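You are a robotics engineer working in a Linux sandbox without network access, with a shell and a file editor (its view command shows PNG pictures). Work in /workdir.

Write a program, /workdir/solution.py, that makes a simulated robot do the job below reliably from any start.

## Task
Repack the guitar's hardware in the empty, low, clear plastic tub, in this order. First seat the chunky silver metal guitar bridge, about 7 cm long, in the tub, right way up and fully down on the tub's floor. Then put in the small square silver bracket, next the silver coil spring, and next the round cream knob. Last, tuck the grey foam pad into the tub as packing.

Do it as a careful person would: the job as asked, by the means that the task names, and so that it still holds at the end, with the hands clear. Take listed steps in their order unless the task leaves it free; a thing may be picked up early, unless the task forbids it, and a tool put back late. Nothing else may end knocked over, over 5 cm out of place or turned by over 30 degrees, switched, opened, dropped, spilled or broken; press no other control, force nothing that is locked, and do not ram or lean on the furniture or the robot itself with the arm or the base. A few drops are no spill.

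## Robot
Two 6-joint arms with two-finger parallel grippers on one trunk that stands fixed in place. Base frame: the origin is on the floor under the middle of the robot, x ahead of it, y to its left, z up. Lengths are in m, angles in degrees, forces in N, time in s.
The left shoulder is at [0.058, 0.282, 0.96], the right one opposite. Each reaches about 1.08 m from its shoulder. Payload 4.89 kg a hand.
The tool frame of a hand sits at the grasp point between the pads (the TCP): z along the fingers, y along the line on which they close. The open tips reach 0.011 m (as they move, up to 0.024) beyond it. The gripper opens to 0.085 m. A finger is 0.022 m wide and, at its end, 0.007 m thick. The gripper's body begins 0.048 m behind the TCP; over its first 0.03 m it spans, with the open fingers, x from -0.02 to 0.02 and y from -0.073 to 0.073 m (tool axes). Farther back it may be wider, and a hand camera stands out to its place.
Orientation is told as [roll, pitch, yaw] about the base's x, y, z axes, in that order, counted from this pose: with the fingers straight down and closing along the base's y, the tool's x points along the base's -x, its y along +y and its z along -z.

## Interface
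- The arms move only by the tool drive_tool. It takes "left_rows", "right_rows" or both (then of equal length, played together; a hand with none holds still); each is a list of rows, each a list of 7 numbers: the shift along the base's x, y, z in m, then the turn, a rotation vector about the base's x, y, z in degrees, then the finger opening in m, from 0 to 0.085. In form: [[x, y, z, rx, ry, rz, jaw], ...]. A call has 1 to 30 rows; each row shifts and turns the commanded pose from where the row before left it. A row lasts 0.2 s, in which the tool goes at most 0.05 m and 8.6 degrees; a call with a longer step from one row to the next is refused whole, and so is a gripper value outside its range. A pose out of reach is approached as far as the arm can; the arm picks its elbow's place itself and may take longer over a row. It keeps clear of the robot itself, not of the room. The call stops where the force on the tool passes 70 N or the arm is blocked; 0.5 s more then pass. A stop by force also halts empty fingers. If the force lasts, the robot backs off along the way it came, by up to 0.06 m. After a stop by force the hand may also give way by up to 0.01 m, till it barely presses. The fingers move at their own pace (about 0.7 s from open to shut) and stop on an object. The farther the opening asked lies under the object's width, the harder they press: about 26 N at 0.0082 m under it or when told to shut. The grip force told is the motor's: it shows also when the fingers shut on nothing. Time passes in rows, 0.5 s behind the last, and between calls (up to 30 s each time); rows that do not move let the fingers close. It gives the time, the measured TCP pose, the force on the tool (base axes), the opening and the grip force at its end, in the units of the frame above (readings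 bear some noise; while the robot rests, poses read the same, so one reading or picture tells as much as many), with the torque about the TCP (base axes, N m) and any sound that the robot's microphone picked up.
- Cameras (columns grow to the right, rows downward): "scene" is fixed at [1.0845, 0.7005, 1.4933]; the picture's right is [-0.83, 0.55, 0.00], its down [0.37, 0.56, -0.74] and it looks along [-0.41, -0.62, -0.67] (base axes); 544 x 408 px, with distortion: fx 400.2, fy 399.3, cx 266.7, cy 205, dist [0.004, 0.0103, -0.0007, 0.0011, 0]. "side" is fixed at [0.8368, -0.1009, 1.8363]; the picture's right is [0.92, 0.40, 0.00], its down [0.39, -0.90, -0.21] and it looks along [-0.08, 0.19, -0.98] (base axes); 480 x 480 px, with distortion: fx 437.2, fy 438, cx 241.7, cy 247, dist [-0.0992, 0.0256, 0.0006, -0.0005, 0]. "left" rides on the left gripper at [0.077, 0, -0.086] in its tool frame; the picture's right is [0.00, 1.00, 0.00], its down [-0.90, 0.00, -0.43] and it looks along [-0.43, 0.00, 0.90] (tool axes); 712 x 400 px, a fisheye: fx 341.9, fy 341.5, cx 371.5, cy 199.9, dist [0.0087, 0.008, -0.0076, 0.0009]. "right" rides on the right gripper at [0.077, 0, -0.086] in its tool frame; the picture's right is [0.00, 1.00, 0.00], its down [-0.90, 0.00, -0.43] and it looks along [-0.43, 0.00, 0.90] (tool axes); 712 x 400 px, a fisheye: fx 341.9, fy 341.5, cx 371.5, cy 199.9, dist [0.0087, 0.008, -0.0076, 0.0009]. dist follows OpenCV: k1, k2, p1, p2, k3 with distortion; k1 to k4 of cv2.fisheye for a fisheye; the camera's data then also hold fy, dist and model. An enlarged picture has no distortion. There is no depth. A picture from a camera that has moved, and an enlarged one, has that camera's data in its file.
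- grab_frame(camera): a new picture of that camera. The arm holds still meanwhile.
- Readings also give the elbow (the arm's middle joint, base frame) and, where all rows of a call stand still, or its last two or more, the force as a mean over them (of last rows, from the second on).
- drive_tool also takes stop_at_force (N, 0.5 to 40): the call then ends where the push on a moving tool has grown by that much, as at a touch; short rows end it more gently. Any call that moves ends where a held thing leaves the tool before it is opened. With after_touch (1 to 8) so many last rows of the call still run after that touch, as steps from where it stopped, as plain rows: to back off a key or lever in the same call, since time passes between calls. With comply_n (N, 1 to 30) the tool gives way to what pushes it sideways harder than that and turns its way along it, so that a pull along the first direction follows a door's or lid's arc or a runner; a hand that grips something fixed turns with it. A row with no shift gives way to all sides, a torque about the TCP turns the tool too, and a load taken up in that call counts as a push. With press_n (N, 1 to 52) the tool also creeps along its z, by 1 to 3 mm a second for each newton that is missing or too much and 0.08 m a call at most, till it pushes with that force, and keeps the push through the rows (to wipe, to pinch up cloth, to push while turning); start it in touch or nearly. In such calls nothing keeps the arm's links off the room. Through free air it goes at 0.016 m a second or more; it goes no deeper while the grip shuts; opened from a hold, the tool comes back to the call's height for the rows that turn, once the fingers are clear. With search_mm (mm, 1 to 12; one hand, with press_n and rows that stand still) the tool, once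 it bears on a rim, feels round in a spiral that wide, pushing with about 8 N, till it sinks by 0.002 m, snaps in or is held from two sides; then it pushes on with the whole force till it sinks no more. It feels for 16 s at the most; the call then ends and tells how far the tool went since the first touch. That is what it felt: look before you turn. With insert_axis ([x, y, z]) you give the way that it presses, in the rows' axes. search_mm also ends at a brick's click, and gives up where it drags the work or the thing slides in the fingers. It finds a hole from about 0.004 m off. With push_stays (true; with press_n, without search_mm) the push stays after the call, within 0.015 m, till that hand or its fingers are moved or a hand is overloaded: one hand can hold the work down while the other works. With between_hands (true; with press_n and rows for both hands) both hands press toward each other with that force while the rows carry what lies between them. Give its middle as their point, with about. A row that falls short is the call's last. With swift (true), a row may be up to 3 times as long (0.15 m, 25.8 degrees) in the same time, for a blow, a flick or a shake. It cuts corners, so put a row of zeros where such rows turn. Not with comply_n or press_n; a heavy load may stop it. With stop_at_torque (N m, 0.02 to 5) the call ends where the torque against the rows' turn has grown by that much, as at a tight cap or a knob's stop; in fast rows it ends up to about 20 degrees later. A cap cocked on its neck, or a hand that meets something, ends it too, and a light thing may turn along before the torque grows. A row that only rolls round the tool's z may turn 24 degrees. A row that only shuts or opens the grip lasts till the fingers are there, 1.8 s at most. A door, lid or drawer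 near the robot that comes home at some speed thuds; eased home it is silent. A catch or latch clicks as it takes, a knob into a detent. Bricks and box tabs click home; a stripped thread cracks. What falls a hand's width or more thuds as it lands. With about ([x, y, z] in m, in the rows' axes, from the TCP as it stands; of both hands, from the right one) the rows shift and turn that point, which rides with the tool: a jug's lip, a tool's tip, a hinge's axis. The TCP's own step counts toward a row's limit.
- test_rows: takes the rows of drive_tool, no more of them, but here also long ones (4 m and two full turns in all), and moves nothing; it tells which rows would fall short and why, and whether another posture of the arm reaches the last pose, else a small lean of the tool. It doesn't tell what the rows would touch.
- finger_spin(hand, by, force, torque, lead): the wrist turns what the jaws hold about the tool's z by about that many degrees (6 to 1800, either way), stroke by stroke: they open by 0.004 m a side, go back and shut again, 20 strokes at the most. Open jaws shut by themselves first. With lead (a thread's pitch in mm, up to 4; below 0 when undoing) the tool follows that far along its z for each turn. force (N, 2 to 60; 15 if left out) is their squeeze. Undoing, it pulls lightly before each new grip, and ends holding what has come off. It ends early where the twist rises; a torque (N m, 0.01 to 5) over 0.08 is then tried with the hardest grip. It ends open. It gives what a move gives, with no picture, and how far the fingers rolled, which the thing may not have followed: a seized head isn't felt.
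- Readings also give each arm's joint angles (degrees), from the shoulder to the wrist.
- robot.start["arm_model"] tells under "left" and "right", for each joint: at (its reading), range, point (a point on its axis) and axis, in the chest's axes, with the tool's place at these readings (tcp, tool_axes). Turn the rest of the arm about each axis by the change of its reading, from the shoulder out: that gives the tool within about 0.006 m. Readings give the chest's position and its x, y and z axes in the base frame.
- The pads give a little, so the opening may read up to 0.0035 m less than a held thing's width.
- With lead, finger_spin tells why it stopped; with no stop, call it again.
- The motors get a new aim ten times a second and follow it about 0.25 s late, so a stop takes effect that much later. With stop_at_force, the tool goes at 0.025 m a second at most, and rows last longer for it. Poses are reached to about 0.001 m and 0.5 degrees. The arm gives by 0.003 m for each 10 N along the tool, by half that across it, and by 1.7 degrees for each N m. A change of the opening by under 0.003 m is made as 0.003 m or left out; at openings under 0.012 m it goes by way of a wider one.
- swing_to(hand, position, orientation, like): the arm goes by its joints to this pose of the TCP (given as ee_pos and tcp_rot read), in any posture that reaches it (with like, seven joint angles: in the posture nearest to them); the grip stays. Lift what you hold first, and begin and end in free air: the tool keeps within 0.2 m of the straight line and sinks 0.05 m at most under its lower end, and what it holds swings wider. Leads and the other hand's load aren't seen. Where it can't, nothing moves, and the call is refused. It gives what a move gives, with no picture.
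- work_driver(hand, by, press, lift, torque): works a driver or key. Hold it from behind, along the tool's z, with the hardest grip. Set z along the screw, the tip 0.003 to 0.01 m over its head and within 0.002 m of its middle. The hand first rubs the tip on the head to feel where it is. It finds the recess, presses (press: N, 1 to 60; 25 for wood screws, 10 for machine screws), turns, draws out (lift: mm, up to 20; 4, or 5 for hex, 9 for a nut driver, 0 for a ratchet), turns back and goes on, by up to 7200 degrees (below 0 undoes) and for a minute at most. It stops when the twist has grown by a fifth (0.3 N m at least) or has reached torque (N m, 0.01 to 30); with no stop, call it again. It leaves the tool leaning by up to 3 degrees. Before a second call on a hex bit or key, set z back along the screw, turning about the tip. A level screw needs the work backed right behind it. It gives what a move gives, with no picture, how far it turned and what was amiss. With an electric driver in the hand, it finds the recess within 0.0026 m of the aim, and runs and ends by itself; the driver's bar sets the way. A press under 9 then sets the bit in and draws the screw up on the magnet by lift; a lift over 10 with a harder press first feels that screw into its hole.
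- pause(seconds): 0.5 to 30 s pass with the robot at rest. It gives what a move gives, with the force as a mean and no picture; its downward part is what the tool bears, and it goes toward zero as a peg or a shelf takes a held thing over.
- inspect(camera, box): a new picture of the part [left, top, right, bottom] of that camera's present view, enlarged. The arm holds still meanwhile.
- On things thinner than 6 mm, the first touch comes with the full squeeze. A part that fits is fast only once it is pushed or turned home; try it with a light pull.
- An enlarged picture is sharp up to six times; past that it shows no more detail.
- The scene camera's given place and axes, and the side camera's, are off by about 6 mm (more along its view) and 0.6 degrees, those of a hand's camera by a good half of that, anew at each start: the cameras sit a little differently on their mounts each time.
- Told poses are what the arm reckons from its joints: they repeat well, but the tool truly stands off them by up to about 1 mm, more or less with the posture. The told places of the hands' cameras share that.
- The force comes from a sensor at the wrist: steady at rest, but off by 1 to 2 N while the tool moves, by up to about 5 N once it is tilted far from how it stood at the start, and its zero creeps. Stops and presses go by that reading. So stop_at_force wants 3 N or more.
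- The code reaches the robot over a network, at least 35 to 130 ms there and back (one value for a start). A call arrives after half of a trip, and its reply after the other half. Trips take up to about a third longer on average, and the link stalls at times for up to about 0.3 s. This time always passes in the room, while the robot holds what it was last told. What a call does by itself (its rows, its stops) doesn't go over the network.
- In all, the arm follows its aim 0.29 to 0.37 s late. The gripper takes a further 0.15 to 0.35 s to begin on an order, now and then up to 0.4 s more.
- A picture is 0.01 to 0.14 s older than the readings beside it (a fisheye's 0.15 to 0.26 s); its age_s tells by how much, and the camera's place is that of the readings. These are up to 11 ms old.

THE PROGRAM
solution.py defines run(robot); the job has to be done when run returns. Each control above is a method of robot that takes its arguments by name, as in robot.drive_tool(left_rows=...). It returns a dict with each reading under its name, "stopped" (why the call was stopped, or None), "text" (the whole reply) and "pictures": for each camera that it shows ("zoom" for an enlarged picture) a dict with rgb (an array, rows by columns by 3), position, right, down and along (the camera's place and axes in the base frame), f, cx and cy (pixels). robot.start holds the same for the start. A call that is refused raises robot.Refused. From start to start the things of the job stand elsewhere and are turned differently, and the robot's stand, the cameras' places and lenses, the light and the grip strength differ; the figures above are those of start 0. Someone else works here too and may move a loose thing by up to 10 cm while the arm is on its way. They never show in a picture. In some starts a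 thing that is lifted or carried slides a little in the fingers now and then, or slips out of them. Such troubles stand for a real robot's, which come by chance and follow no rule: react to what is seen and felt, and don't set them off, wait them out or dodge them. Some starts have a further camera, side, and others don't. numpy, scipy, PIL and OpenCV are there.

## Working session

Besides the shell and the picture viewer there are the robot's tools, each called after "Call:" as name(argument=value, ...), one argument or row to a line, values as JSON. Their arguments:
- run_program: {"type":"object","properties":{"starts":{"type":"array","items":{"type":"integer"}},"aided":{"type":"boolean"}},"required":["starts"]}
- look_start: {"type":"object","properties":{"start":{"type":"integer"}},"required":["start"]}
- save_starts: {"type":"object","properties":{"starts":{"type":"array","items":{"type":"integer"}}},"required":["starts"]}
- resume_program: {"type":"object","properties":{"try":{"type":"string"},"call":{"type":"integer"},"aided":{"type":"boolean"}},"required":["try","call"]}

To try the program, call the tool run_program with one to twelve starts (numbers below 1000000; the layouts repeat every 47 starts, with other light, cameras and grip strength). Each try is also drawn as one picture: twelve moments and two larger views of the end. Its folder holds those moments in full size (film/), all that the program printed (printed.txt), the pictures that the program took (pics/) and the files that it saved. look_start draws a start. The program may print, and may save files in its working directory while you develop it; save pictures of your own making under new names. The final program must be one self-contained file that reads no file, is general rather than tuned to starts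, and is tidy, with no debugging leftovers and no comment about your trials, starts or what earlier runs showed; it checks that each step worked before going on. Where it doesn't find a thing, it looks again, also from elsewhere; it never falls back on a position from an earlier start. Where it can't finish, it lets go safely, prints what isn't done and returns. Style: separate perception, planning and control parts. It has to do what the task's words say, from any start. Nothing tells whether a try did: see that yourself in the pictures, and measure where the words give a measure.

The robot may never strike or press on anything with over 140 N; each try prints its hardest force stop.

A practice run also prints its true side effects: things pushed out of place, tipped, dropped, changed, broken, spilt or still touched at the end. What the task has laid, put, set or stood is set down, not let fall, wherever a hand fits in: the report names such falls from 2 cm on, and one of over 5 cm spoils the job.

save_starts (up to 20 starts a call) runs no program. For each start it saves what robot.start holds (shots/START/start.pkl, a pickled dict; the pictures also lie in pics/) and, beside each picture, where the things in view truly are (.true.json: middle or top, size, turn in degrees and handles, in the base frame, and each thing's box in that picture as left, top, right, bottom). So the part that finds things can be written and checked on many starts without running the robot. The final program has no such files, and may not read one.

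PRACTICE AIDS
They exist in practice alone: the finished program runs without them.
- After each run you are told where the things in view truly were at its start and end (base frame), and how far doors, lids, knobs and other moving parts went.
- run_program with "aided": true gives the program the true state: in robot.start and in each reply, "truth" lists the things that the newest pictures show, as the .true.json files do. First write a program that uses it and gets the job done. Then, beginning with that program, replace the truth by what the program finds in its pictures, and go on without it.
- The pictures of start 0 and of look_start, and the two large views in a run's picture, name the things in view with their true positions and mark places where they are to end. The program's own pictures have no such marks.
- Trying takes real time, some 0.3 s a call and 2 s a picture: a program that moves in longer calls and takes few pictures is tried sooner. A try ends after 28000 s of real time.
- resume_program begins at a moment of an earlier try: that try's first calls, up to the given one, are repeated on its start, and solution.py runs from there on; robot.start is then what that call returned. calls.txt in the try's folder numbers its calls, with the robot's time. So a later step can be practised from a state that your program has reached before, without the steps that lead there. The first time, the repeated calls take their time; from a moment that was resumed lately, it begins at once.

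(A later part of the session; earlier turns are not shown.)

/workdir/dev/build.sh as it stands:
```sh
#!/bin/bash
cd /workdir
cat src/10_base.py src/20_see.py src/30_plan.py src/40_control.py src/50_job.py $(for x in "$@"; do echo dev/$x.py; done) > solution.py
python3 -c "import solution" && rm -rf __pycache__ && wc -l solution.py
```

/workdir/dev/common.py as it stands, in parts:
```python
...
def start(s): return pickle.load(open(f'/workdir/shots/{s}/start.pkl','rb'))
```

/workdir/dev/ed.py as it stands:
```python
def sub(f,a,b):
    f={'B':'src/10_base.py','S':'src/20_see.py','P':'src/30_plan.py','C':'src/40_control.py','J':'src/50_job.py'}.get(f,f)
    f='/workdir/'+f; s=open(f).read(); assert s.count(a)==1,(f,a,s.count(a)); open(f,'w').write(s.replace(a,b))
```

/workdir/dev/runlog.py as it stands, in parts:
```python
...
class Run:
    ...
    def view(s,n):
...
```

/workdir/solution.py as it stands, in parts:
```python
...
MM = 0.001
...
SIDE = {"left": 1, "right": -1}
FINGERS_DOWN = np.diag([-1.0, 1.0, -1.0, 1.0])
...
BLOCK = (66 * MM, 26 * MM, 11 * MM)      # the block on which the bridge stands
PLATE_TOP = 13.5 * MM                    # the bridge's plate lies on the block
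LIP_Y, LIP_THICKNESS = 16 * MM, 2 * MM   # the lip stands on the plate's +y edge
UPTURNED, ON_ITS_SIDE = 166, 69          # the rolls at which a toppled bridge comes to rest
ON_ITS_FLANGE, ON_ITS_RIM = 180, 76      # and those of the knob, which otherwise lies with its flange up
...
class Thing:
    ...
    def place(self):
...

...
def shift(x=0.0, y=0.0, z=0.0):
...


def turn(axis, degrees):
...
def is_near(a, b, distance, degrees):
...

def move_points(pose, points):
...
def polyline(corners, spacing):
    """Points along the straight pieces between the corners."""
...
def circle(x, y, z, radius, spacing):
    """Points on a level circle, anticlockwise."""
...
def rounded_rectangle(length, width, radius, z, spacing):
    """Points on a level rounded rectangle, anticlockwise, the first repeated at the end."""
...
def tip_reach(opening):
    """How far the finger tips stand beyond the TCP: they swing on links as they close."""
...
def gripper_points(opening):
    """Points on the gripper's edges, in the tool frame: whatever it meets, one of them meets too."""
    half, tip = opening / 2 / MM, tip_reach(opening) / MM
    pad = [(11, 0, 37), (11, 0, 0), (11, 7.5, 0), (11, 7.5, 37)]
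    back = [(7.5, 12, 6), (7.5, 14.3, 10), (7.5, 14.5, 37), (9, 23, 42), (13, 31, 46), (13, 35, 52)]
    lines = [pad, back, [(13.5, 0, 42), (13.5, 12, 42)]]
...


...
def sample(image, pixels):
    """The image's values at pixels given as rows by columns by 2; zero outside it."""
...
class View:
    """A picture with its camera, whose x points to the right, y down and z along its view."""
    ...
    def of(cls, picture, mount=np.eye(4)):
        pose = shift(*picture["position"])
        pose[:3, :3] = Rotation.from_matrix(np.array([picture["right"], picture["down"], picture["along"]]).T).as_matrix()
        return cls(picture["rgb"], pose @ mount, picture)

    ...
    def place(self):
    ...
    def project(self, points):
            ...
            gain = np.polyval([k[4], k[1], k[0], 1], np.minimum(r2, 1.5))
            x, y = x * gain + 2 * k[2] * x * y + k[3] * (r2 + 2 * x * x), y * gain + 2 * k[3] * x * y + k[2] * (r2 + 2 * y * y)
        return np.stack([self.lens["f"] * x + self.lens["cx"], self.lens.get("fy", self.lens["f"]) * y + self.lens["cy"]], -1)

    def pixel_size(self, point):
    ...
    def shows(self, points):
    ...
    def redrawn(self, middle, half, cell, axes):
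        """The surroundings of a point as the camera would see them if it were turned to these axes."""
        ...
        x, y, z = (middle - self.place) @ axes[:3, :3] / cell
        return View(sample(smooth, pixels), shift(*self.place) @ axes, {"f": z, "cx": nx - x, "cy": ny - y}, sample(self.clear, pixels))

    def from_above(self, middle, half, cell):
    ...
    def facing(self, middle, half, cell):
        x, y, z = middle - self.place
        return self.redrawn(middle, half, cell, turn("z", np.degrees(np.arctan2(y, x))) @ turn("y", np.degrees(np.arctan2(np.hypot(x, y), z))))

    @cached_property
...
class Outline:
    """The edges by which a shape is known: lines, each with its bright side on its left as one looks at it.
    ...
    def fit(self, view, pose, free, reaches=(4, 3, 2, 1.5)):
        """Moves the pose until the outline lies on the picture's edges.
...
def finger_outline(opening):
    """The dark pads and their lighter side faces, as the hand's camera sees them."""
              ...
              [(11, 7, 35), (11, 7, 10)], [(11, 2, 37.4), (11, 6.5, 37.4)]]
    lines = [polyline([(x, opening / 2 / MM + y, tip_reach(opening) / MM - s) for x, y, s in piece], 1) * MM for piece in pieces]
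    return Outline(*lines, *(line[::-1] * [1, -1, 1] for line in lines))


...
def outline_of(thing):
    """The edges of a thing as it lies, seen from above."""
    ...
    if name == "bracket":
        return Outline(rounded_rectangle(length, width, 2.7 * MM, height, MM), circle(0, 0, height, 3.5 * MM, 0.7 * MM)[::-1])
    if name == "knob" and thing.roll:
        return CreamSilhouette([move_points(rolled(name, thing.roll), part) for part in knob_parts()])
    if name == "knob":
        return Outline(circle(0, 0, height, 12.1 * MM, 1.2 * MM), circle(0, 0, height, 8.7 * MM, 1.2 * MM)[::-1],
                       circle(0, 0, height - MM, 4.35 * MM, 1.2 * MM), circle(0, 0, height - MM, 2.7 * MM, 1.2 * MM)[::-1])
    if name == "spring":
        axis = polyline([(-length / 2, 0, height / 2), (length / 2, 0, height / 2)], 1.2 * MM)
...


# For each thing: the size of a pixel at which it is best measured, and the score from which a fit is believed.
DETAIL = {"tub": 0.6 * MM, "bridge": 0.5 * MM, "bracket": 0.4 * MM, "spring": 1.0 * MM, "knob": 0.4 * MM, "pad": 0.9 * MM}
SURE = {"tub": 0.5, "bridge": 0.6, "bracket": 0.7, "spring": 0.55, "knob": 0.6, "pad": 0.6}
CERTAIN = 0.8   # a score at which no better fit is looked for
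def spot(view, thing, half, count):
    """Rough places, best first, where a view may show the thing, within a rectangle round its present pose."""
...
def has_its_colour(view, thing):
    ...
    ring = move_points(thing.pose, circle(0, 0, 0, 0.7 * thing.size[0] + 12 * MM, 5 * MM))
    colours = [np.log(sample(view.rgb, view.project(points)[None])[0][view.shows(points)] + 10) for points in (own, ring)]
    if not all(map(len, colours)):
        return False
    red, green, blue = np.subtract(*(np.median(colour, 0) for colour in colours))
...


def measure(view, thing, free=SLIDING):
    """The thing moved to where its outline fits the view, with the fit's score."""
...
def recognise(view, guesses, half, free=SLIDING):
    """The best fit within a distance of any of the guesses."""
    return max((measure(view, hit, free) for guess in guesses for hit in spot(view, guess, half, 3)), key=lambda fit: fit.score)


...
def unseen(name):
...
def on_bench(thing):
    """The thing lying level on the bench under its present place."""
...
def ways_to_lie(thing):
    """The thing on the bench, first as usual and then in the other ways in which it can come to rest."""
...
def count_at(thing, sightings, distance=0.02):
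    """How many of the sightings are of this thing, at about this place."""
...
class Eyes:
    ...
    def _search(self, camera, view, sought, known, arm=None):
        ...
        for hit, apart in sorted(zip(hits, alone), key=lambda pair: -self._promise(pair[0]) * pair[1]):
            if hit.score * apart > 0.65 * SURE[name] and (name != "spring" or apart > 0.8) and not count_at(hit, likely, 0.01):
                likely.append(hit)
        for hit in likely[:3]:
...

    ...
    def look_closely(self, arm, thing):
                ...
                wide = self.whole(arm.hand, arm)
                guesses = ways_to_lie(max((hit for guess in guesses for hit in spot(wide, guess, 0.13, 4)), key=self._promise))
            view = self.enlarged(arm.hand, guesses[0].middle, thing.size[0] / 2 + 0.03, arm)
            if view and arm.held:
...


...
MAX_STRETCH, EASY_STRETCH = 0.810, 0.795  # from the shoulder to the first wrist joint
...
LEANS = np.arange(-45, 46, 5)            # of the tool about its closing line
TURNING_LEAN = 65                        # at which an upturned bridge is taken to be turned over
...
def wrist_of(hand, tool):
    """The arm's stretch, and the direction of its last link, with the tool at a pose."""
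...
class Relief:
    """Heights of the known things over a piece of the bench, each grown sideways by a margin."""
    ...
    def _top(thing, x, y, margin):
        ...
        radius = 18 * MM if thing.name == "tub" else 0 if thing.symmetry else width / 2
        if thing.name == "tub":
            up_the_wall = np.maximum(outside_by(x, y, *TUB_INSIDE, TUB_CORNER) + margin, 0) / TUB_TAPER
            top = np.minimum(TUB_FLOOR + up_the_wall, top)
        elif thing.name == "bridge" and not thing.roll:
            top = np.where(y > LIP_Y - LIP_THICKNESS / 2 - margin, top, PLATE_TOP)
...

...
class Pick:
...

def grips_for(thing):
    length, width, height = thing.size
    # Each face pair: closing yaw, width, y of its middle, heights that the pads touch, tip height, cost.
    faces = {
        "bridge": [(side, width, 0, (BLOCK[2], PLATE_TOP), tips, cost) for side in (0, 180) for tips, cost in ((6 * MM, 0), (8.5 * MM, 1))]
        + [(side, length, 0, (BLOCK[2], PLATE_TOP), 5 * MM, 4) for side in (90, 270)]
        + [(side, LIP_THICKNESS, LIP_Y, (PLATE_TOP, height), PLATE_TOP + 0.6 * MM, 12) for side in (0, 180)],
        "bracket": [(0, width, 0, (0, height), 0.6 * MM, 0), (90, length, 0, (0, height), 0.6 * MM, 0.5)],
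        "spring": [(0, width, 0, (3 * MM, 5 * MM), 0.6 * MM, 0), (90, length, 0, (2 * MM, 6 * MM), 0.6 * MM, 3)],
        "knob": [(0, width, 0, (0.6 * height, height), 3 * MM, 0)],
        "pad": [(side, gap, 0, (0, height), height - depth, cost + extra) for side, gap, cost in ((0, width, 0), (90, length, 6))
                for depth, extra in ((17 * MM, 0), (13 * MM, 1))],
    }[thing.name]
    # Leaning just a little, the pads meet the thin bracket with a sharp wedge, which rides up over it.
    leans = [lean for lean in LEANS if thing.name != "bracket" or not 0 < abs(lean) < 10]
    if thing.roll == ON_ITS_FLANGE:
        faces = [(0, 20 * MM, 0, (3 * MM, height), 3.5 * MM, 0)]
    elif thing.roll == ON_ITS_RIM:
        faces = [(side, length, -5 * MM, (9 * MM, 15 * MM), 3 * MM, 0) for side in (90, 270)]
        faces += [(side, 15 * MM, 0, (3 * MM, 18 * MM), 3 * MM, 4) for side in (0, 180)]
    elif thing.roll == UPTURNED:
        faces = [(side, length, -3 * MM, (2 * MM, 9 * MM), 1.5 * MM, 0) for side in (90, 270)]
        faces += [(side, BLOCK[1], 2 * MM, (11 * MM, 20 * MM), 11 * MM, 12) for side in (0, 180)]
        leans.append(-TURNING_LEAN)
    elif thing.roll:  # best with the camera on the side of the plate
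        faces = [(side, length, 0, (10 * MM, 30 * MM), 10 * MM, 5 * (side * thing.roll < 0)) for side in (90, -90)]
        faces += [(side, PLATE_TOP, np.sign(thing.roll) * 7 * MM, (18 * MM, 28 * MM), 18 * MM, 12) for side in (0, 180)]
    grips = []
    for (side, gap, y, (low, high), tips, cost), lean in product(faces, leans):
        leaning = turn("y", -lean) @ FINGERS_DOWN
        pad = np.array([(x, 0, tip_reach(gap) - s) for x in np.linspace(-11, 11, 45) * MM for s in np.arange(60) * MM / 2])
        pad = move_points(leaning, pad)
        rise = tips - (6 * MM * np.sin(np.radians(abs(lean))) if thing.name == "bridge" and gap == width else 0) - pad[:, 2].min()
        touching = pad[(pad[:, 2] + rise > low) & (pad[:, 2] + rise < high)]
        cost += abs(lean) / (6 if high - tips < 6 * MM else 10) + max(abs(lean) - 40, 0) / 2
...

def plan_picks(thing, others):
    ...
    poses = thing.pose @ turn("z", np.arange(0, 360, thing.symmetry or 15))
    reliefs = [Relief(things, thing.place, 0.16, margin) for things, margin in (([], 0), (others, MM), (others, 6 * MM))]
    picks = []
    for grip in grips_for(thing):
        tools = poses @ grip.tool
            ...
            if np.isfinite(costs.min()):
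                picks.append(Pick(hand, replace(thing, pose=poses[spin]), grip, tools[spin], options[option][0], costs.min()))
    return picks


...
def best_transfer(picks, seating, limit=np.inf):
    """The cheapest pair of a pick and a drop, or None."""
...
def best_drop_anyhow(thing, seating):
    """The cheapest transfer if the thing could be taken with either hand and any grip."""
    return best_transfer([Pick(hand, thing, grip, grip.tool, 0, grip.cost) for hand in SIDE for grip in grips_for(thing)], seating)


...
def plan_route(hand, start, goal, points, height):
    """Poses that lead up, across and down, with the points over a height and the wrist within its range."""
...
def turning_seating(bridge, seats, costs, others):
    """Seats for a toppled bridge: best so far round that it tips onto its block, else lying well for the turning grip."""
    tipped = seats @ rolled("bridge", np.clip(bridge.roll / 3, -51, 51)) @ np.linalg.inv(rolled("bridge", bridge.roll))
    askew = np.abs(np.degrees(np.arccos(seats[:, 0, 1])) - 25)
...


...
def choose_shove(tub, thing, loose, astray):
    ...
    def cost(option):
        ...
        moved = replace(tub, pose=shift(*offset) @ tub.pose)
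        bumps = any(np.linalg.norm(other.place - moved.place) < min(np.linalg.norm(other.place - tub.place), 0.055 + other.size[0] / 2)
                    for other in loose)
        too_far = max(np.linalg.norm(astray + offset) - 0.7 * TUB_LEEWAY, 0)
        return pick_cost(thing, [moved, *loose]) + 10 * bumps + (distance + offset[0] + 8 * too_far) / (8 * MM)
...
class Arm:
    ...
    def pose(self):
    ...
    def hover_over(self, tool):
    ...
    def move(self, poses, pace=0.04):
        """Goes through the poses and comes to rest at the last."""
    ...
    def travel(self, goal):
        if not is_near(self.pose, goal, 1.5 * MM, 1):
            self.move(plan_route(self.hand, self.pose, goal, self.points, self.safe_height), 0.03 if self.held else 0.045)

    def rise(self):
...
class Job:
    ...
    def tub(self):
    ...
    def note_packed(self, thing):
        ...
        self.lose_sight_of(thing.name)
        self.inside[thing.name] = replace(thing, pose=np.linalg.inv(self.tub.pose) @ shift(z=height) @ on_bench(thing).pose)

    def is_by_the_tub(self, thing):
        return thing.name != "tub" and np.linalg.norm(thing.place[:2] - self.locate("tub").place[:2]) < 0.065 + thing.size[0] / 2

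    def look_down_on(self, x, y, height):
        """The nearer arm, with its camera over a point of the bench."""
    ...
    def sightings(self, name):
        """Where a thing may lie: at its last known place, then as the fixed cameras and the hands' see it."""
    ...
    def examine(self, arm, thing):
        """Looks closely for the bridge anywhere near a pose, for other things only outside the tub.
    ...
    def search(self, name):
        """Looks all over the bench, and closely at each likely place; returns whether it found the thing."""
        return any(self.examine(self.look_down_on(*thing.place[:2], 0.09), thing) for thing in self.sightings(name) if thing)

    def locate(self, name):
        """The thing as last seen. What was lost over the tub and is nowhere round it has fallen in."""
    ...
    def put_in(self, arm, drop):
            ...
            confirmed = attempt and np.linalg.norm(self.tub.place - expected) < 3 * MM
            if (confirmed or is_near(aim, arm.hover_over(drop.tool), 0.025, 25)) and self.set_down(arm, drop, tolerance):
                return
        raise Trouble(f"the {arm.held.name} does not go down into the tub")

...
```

```bash
cd /workdir; cp solution.py /tmp/before_wrap.py; cp -r src src_bak_024; cd dev; python3 - <<'E'
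from ed import sub
sub('S','''        pose[:3, :3] = Rotation.from_matrix(np.array([picture["right"], picture["down"], picture["along"]]).T).as_matrix()
''','''        axes = np.array([picture["right"], picture["down"], picture["along"]]).T
        pose[:3, :3] = Rotation.from_matrix(axes).as_matrix()
''')
sub('S','''            x, y = x * gain + 2 * k[2] * x * y + k[3] * (r2 + 2 * x * x), y * gain + 2 * k[3] * x * y + k[2] * (r2 + 2 * y * y)
        return np.stack([self.lens["f"] * x + self.lens["cx"], self.lens.get("fy", self.lens["f"]) * y + self.lens["cy"]], -1)
''','''            x, y = (x * gain + 2 * k[2] * x * y + k[3] * (r2 + 2 * x * x),
                    y * gain + 2 * k[3] * x * y + k[2] * (r2 + 2 * y * y))
        fx, fy = self.lens["f"], self.lens.get("fy", self.lens["f"])
        return np.stack([fx * x + self.lens["cx"], fy * y + self.lens["cy"]], -1)
''')
sub('S','''        return View(sample(smooth, pixels), shift(*self.place) @ axes, {"f": z, "cx": nx - x, "cy": ny - y}, sample(self.clear, pixels))
''','''        lens = {"f": z, "cx": nx - x, "cy": ny - y}
        return View(sample(smooth, pixels), shift(*self.place) @ axes, lens, sample(self.clear, pixels))
''')
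sub('S','''        return self.redrawn(middle, half, cell, turn("z", np.degrees(np.arctan2(y, x))) @ turn("y", np.degrees(np.arctan2(np.hypot(x, y), z))))
''','''        axes = turn("z", np.degrees(np.arctan2(y, x))) @ turn("y", np.degrees(np.arctan2(np.hypot(x, y), z)))
        return self.redrawn(middle, half, cell, axes)
''')
sub('S','''    lines = [polyline([(x, opening / 2 / MM + y, tip_reach(opening) / MM - s) for x, y, s in piece], 1) * MM for piece in pieces]
''','''    half, tip = opening / 2 / MM, tip_reach(opening) / MM
    lines = [polyline([(x, half + y, tip - s) for x, y, s in piece], 1) * MM for piece in pieces]
''')
sub('S','''        return Outline(rounded_rectangle(length, width, 2.7 * MM, height, MM), circle(0, 0, height, 3.5 * MM, 0.7 * MM)[::-1])
''','''        hole = circle(0, 0, height, 3.5 * MM, 0.7 * MM)
        return Outline(rounded_rectangle(length, width, 2.7 * MM, height, MM), hole[::-1])
''')
sub('S','''        return Outline(circle(0, 0, height, 12.1 * MM, 1.2 * MM), circle(0, 0, height, 8.7 * MM, 1.2 * MM)[::-1],
                       circle(0, 0, height - MM, 4.35 * MM, 1.2 * MM), circle(0, 0, height - MM, 2.7 * MM, 1.2 * MM)[::-1])
''','''        rings = ((height, 12.1, 1), (height, 8.7, -1), (height - MM, 4.35, 1), (height - MM, 2.7, -1))
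        return Outline(*(circle(0, 0, z, radius * MM, 1.2 * MM)[::sense] for z, radius, sense in rings))
''')
sub('S','''DETAIL = {"tub": 0.6 * MM, "bridge": 0.5 * MM, "bracket": 0.4 * MM, "spring": 1.0 * MM, "knob": 0.4 * MM, "pad": 0.9 * MM}
''','''DETAIL = {"tub": 0.6 * MM, "bridge": 0.5 * MM, "bracket": 0.4 * MM, "spring": MM, "knob": 0.4 * MM, "pad": 0.9 * MM}
''')
sub('S','''    colours = [np.log(sample(view.rgb, view.project(points)[None])[0][view.shows(points)] + 10) for points in (own, ring)]
''','''    colours = [np.log(sample(view.rgb, view.project(points)[None])[0][view.shows(points)] + 10)
               for points in (own, ring)]
''')
sub('S','''    return max((measure(view, hit, free) for guess in guesses for hit in spot(view, guess, half, 3)), key=lambda fit: fit.score)
''','''    fits = (measure(view, hit, free) for guess in guesses for hit in spot(view, guess, half, 3))
    return max(fits, key=lambda fit: fit.score)
''')
sub('S','''            if hit.score * apart > 0.65 * SURE[name] and (name != "spring" or apart > 0.8) and not count_at(hit, likely, 0.01):
''','''            plausible = hit.score * apart > 0.65 * SURE[name] and (name != "spring" or apart > 0.8)
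            if plausible and not count_at(hit, likely, 0.01):
''')
sub('S','''                guesses = ways_to_lie(max((hit for guess in guesses for hit in spot(wide, guess, 0.13, 4)), key=self._promise))
''','''                hits = [hit for guess in guesses for hit in spot(wide, guess, 0.13, 4)]
                guesses = ways_to_lie(max(hits, key=self._promise))
''')

# planning
sub('P','''def grips_for(thing):
    length, width, height = thing.size
    # Each face pair: closing yaw, width, y of its middle, heights that the pads touch, tip height, cost.
    faces = {
        "bridge": [(side, width, 0, (BLOCK[2], PLATE_TOP), tips, cost) for side in (0, 180) for tips, cost in ((6 * MM, 0), (8.5 * MM, 1))]
        + [(side, length, 0, (BLOCK[2], PLATE_TOP), 5 * MM, 4) for side in (90, 270)]
        + [(side, LIP_THICKNESS, LIP_Y, (PLATE_TOP, height), PLATE_TOP + 0.6 * MM, 12) for side in (0, 180)],
        "bracket": [(0, width, 0, (0, height), 0.6 * MM, 0), (90, length, 0, (0, height), 0.6 * MM, 0.5)],
        "spring": [(0, width, 0, (3 * MM, 5 * MM), 0.6 * MM, 0), (90, length, 0, (2 * MM, 6 * MM), 0.6 * MM, 3)],
        "knob": [(0, width, 0, (0.6 * height, height), 3 * MM, 0)],
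        "pad": [(side, gap, 0, (0, height), height - depth, cost + extra) for side, gap, cost in ((0, width, 0), (90, length, 6))
                for depth, extra in ((17 * MM, 0), (13 * MM, 1))],
    }[thing.name]
    # Leaning just a little, the pads meet the thin bracket with a sharp wedge, which rides up over it.
    leans = [lean for lean in LEANS if thing.name != "bracket" or not 0 < abs(lean) < 10]
    if thing.roll == ON_ITS_FLANGE:
        faces = [(0, 20 * MM, 0, (3 * MM, height), 3.5 * MM, 0)]
    elif thing.roll == ON_ITS_RIM:
        faces = [(side, length, -5 * MM, (9 * MM, 15 * MM), 3 * MM, 0) for side in (90, 270)]
        faces += [(side, 15 * MM, 0, (3 * MM, 18 * MM), 3 * MM, 4) for side in (0, 180)]
    elif thing.roll == UPTURNED:
        faces = [(side, length, -3 * MM, (2 * MM, 9 * MM), 1.5 * MM, 0) for side in (90, 270)]
        faces += [(side, BLOCK[1], 2 * MM, (11 * MM, 20 * MM), 11 * MM, 12) for side in (0, 180)]
        leans.append(-TURNING_LEAN)
    elif thing.roll:  # best with the camera on the side of the plate
        faces = [(side, length, 0, (10 * MM, 30 * MM), 10 * MM, 5 * (side * thing.roll < 0)) for side in (90, -90)]
        faces += [(side, PLATE_TOP, np.sign(thing.roll) * 7 * MM, (18 * MM, 28 * MM), 18 * MM, 12) for side in (0, 180)]
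    grips = []
    for (side, gap, y, (low, high), tips, cost), lean in product(faces, leans):
        leaning = turn("y", -lean) @ FINGERS_DOWN
        pad = np.array([(x, 0, tip_reach(gap) - s) for x in np.linspace(-11, 11, 45) * MM for s in np.arange(60) * MM / 2])
        pad = move_points(leaning, pad)
        rise = tips - (6 * MM * np.sin(np.radians(abs(lean))) if thing.name == "bridge" and gap == width else 0) - pad[:, 2].min()
''','''def faces_of(thing):
    """The pairs of faces by which a thing can be held as it lies.

    Each is: closing yaw, width, y of its middle, the heights that the pads touch, the tips' height, cost.
    """
    length, width, height = thing.size
    if thing.roll == ON_ITS_FLANGE:
        return [(0, 20 * MM, 0, (3 * MM, height), 3.5 * MM, 0)]
    if thing.roll == ON_ITS_RIM:
        return [(side, length, -5 * MM, (9 * MM, 15 * MM), 3 * MM, 0) for side in (90, 270)] \\
            + [(side, 15 * MM, 0, (3 * MM, 18 * MM), 3 * MM, 4) for side in (0, 180)]
    if thing.roll == UPTURNED:
        return [(side, length, -3 * MM, (2 * MM, 9 * MM), 1.5 * MM, 0) for side in (90, 270)] \\
            + [(side, BLOCK[1], 2 * MM, (11 * MM, 20 * MM), 11 * MM, 12) for side in (0, 180)]
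    if thing.roll:  # best with the camera on the side of the plate
        return [(side, length, 0, (10 * MM, 30 * MM), 10 * MM, 5 * (side * thing.roll < 0)) for side in (90, -90)] \\
            + [(side, PLATE_TOP, np.sign(thing.roll) * 7 * MM, (18 * MM, 28 * MM), 18 * MM, 12) for side in (0, 180)]
    return {
        "bridge": [(side, width, 0, (BLOCK[2], PLATE_TOP), tips, cost)
                   for side in (0, 180) for tips, cost in ((6 * MM, 0), (8.5 * MM, 1))]
        + [(side, length, 0, (BLOCK[2], PLATE_TOP), 5 * MM, 4) for side in (90, 270)]
        + [(side, LIP_THICKNESS, LIP_Y, (PLATE_TOP, height), PLATE_TOP + 0.6 * MM, 12) for side in (0, 180)],
        "bracket": [(0, width, 0, (0, height), 0.6 * MM, 0), (90, length, 0, (0, height), 0.6 * MM, 0.5)],
        "spring": [(0, width, 0, (3 * MM, 5 * MM), 0.6 * MM, 0), (90, length, 0, (2 * MM, 6 * MM), 0.6 * MM, 3)],
        "knob": [(0, width, 0, (0.6 * height, height), 3 * MM, 0)],
        "pad": [(side, gap, 0, (0, height), height - depth, cost + extra)
                for side, gap, cost in ((0, width, 0), (90, length, 6))
                for depth, extra in ((17 * MM, 0), (13 * MM, 1))],
    }[thing.name]


def grips_for(thing):
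    """Each pair of faces, taken at each lean of the tool."""
    length, width, _ = thing.size
    # Leaning just a little, the pads meet the thin bracket with a sharp wedge, which rides up over it.
    leans = [lean for lean in LEANS if thing.name != "bracket" or not 0 < abs(lean) < 10]
    leans += [-TURNING_LEAN] * (thing.roll == UPTURNED)
    across, along = np.linspace(-11, 11, 45) * MM, np.arange(60) * MM / 2
    grips = []
    for (side, gap, y, (low, high), tips, cost), lean in product(faces_of(thing), leans):
        leaning = turn("y", -lean) @ FINGERS_DOWN
        pad = move_points(leaning, [(x, 0, tip_reach(gap) - s) for x in across for s in along])
        dip = 6 * MM * np.sin(np.radians(abs(lean))) if thing.name == "bridge" and gap == width else 0
        rise = tips - dip - pad[:, 2].min()
''')
sub('P','''    reliefs = [Relief(things, thing.place, 0.16, margin) for things, margin in (([], 0), (others, MM), (others, 6 * MM))]
''','''    reliefs = [Relief(things, thing.place, 0.16, margin)
               for things, margin in (([], 0), (others, MM), (others, 6 * MM))]
''')
sub('P','''                picks.append(Pick(hand, replace(thing, pose=poses[spin]), grip, tools[spin], options[option][0], costs.min()))
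''','''                turned = replace(thing, pose=poses[spin])
                picks.append(Pick(hand, turned, grip, tools[spin], options[option][0], costs.min()))
''')
sub('P','''    return best_transfer([Pick(hand, thing, grip, grip.tool, 0, grip.cost) for hand in SIDE for grip in grips_for(thing)], seating)
''','''    picks = [Pick(hand, thing, grip, grip.tool, 0, grip.cost) for hand in SIDE for grip in grips_for(thing)]
    return best_transfer(picks, seating)
''')
sub('P','''    """Seats for a toppled bridge: best so far round that it tips onto its block, else lying well for the turning grip."""
''','''    """Seats for a toppled bridge: best so far round that it tips onto its block, else fit for the turning grip."""
''')
sub('P','''        bumps = any(np.linalg.norm(other.place - moved.place) < min(np.linalg.norm(other.place - tub.place), 0.055 + other.size[0] / 2)
                    for other in loose)
''','''        bumps = any(np.linalg.norm(other.place - moved.place)
                    < min(np.linalg.norm(other.place - tub.place), 0.055 + other.size[0] / 2) for other in loose)
''')
sub('C','''            self.move(plan_route(self.hand, self.pose, goal, self.points, self.safe_height), 0.03 if self.held else 0.045)
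''','''            route = plan_route(self.hand, self.pose, goal, self.points, self.safe_height)
            self.move(route, 0.03 if self.held else 0.045)
''')
sub('J','''        self.inside[thing.name] = replace(thing, pose=np.linalg.inv(self.tub.pose) @ shift(z=height) @ on_bench(thing).pose)
''','''        level = shift(z=height) @ on_bench(thing).pose
        self.inside[thing.name] = replace(thing, pose=np.linalg.inv(self.tub.pose) @ level)
''')
sub('J','''        return thing.name != "tub" and np.linalg.norm(thing.place[:2] - self.locate("tub").place[:2]) < 0.065 + thing.size[0] / 2
''','''        if thing.name == "tub":
            return False
        return np.linalg.norm(thing.place[:2] - self.locate("tub").place[:2]) < 0.065 + thing.size[0] / 2
''')
sub('J','''        return any(self.examine(self.look_down_on(*thing.place[:2], 0.09), thing) for thing in self.sightings(name) if thing)
''','''        return any(self.examine(self.look_down_on(*thing.place[:2], 0.09), thing)
                   for thing in self.sightings(name) if thing)
''')
sub('J','''        if (thing.size, thing.roll) != (pick.thing.size, pick.thing.roll) or not is_near(tool, pick.tool, 0.015, 12) or \\
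                wrist_of(arm.hand, tool)[0] > MAX_STRETCH + 4 * MM:
''','''        as_planned = (thing.size, thing.roll) == (pick.thing.size, pick.thing.roll) and is_near(tool, pick.tool, 0.015, 12)
        if not as_planned or wrist_of(arm.hand, tool)[0] > MAX_STRETCH + 4 * MM:
''')
sub('J','''        as_planned = (thing.size, thing.roll) == (pick.thing.size, pick.thing.roll) and is_near(tool, pick.tool, 0.015, 12)
        if not as_planned or wrist_of(arm.hand, tool)[0] > MAX_STRETCH + 4 * MM:
''','''        same_way_up = (thing.size, thing.roll) == (pick.thing.size, pick.thing.roll)
        in_reach = wrist_of(arm.hand, tool)[0] <= MAX_STRETCH + 4 * MM
        if not (same_way_up and in_reach and is_near(tool, pick.tool, 0.015, 12)):
''')
sub('J','''            if (confirmed or is_near(aim, arm.hover_over(drop.tool), 0.025, 25)) and self.set_down(arm, drop, tolerance):
''','''            over_it = is_near(aim, arm.hover_over(drop.tool), 0.025, 25)
            if (confirmed or over_it) and self.set_down(arm, drop, tolerance):
''')
E
cd ..; dev/build.sh; awk 'length>120 {print FILENAME":"FNR": "$0}' solution.py
cat > /tmp/cmp.py <<'E'
import importlib.util,sys,pickle,glob,numpy as np
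def load(p,n):
    s=importlib.util.spec_from_file_location(n,p); m=importlib.util.module_from_spec(s); sys.modules[n]=m; s.loader.exec_module(m); return m
A,B=load('/tmp/before_wrap.py','A'),load('/workdir/solution.py','B')
for name in A.ORDER:
    for wa,wb in zip(A.ways_to_lie(A.unseen(name)),B.ways_to_lie(B.unseen(name))):
        ga,gb=A.grips_for(wa),B.grips_for(wb)
        assert len(ga)==len(gb)
        for a,b in zip(ga,gb):
            assert np.allclose(a.tool,b.tool,equal_nan=False) and np.allclose([a.width,a.side,a.tips,a.cost,a.release],[b.width,b.side,b.tips,b.cost,b.release])
        oa,ob=A.outline_of(wa),B.outline_of(wb)
        assert np.allclose(oa.points,ob.points)
        if hasattr(oa,'tangents'): assert np.allclose(oa.tangents,ob.tangents)
assert np.allclose(A.finger_outline(.085).points,B.finger_outline(.085).points)
st=pickle.load(open(sorted(glob.glob('/workdir/shots/*/start.pkl'))[3],'rb'))
for cam,pic in st['pictures'].items():
    va,vb=A.View.of(pic),B.View.of(pic); p=np.array([[.8,.1,.8],[.9,-.2,.82]])
    assert np.allclose(va.project(p),vb.project(p))
    assert np.allclose(va.facing(p[0],.05,.001).rgb,vb.facing(p[0],.05,.001).rgb)
print('same')
E
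python3 /tmp/cmp.py; rm -rf __pycache__
```

```text
1665 solution.py
same
```

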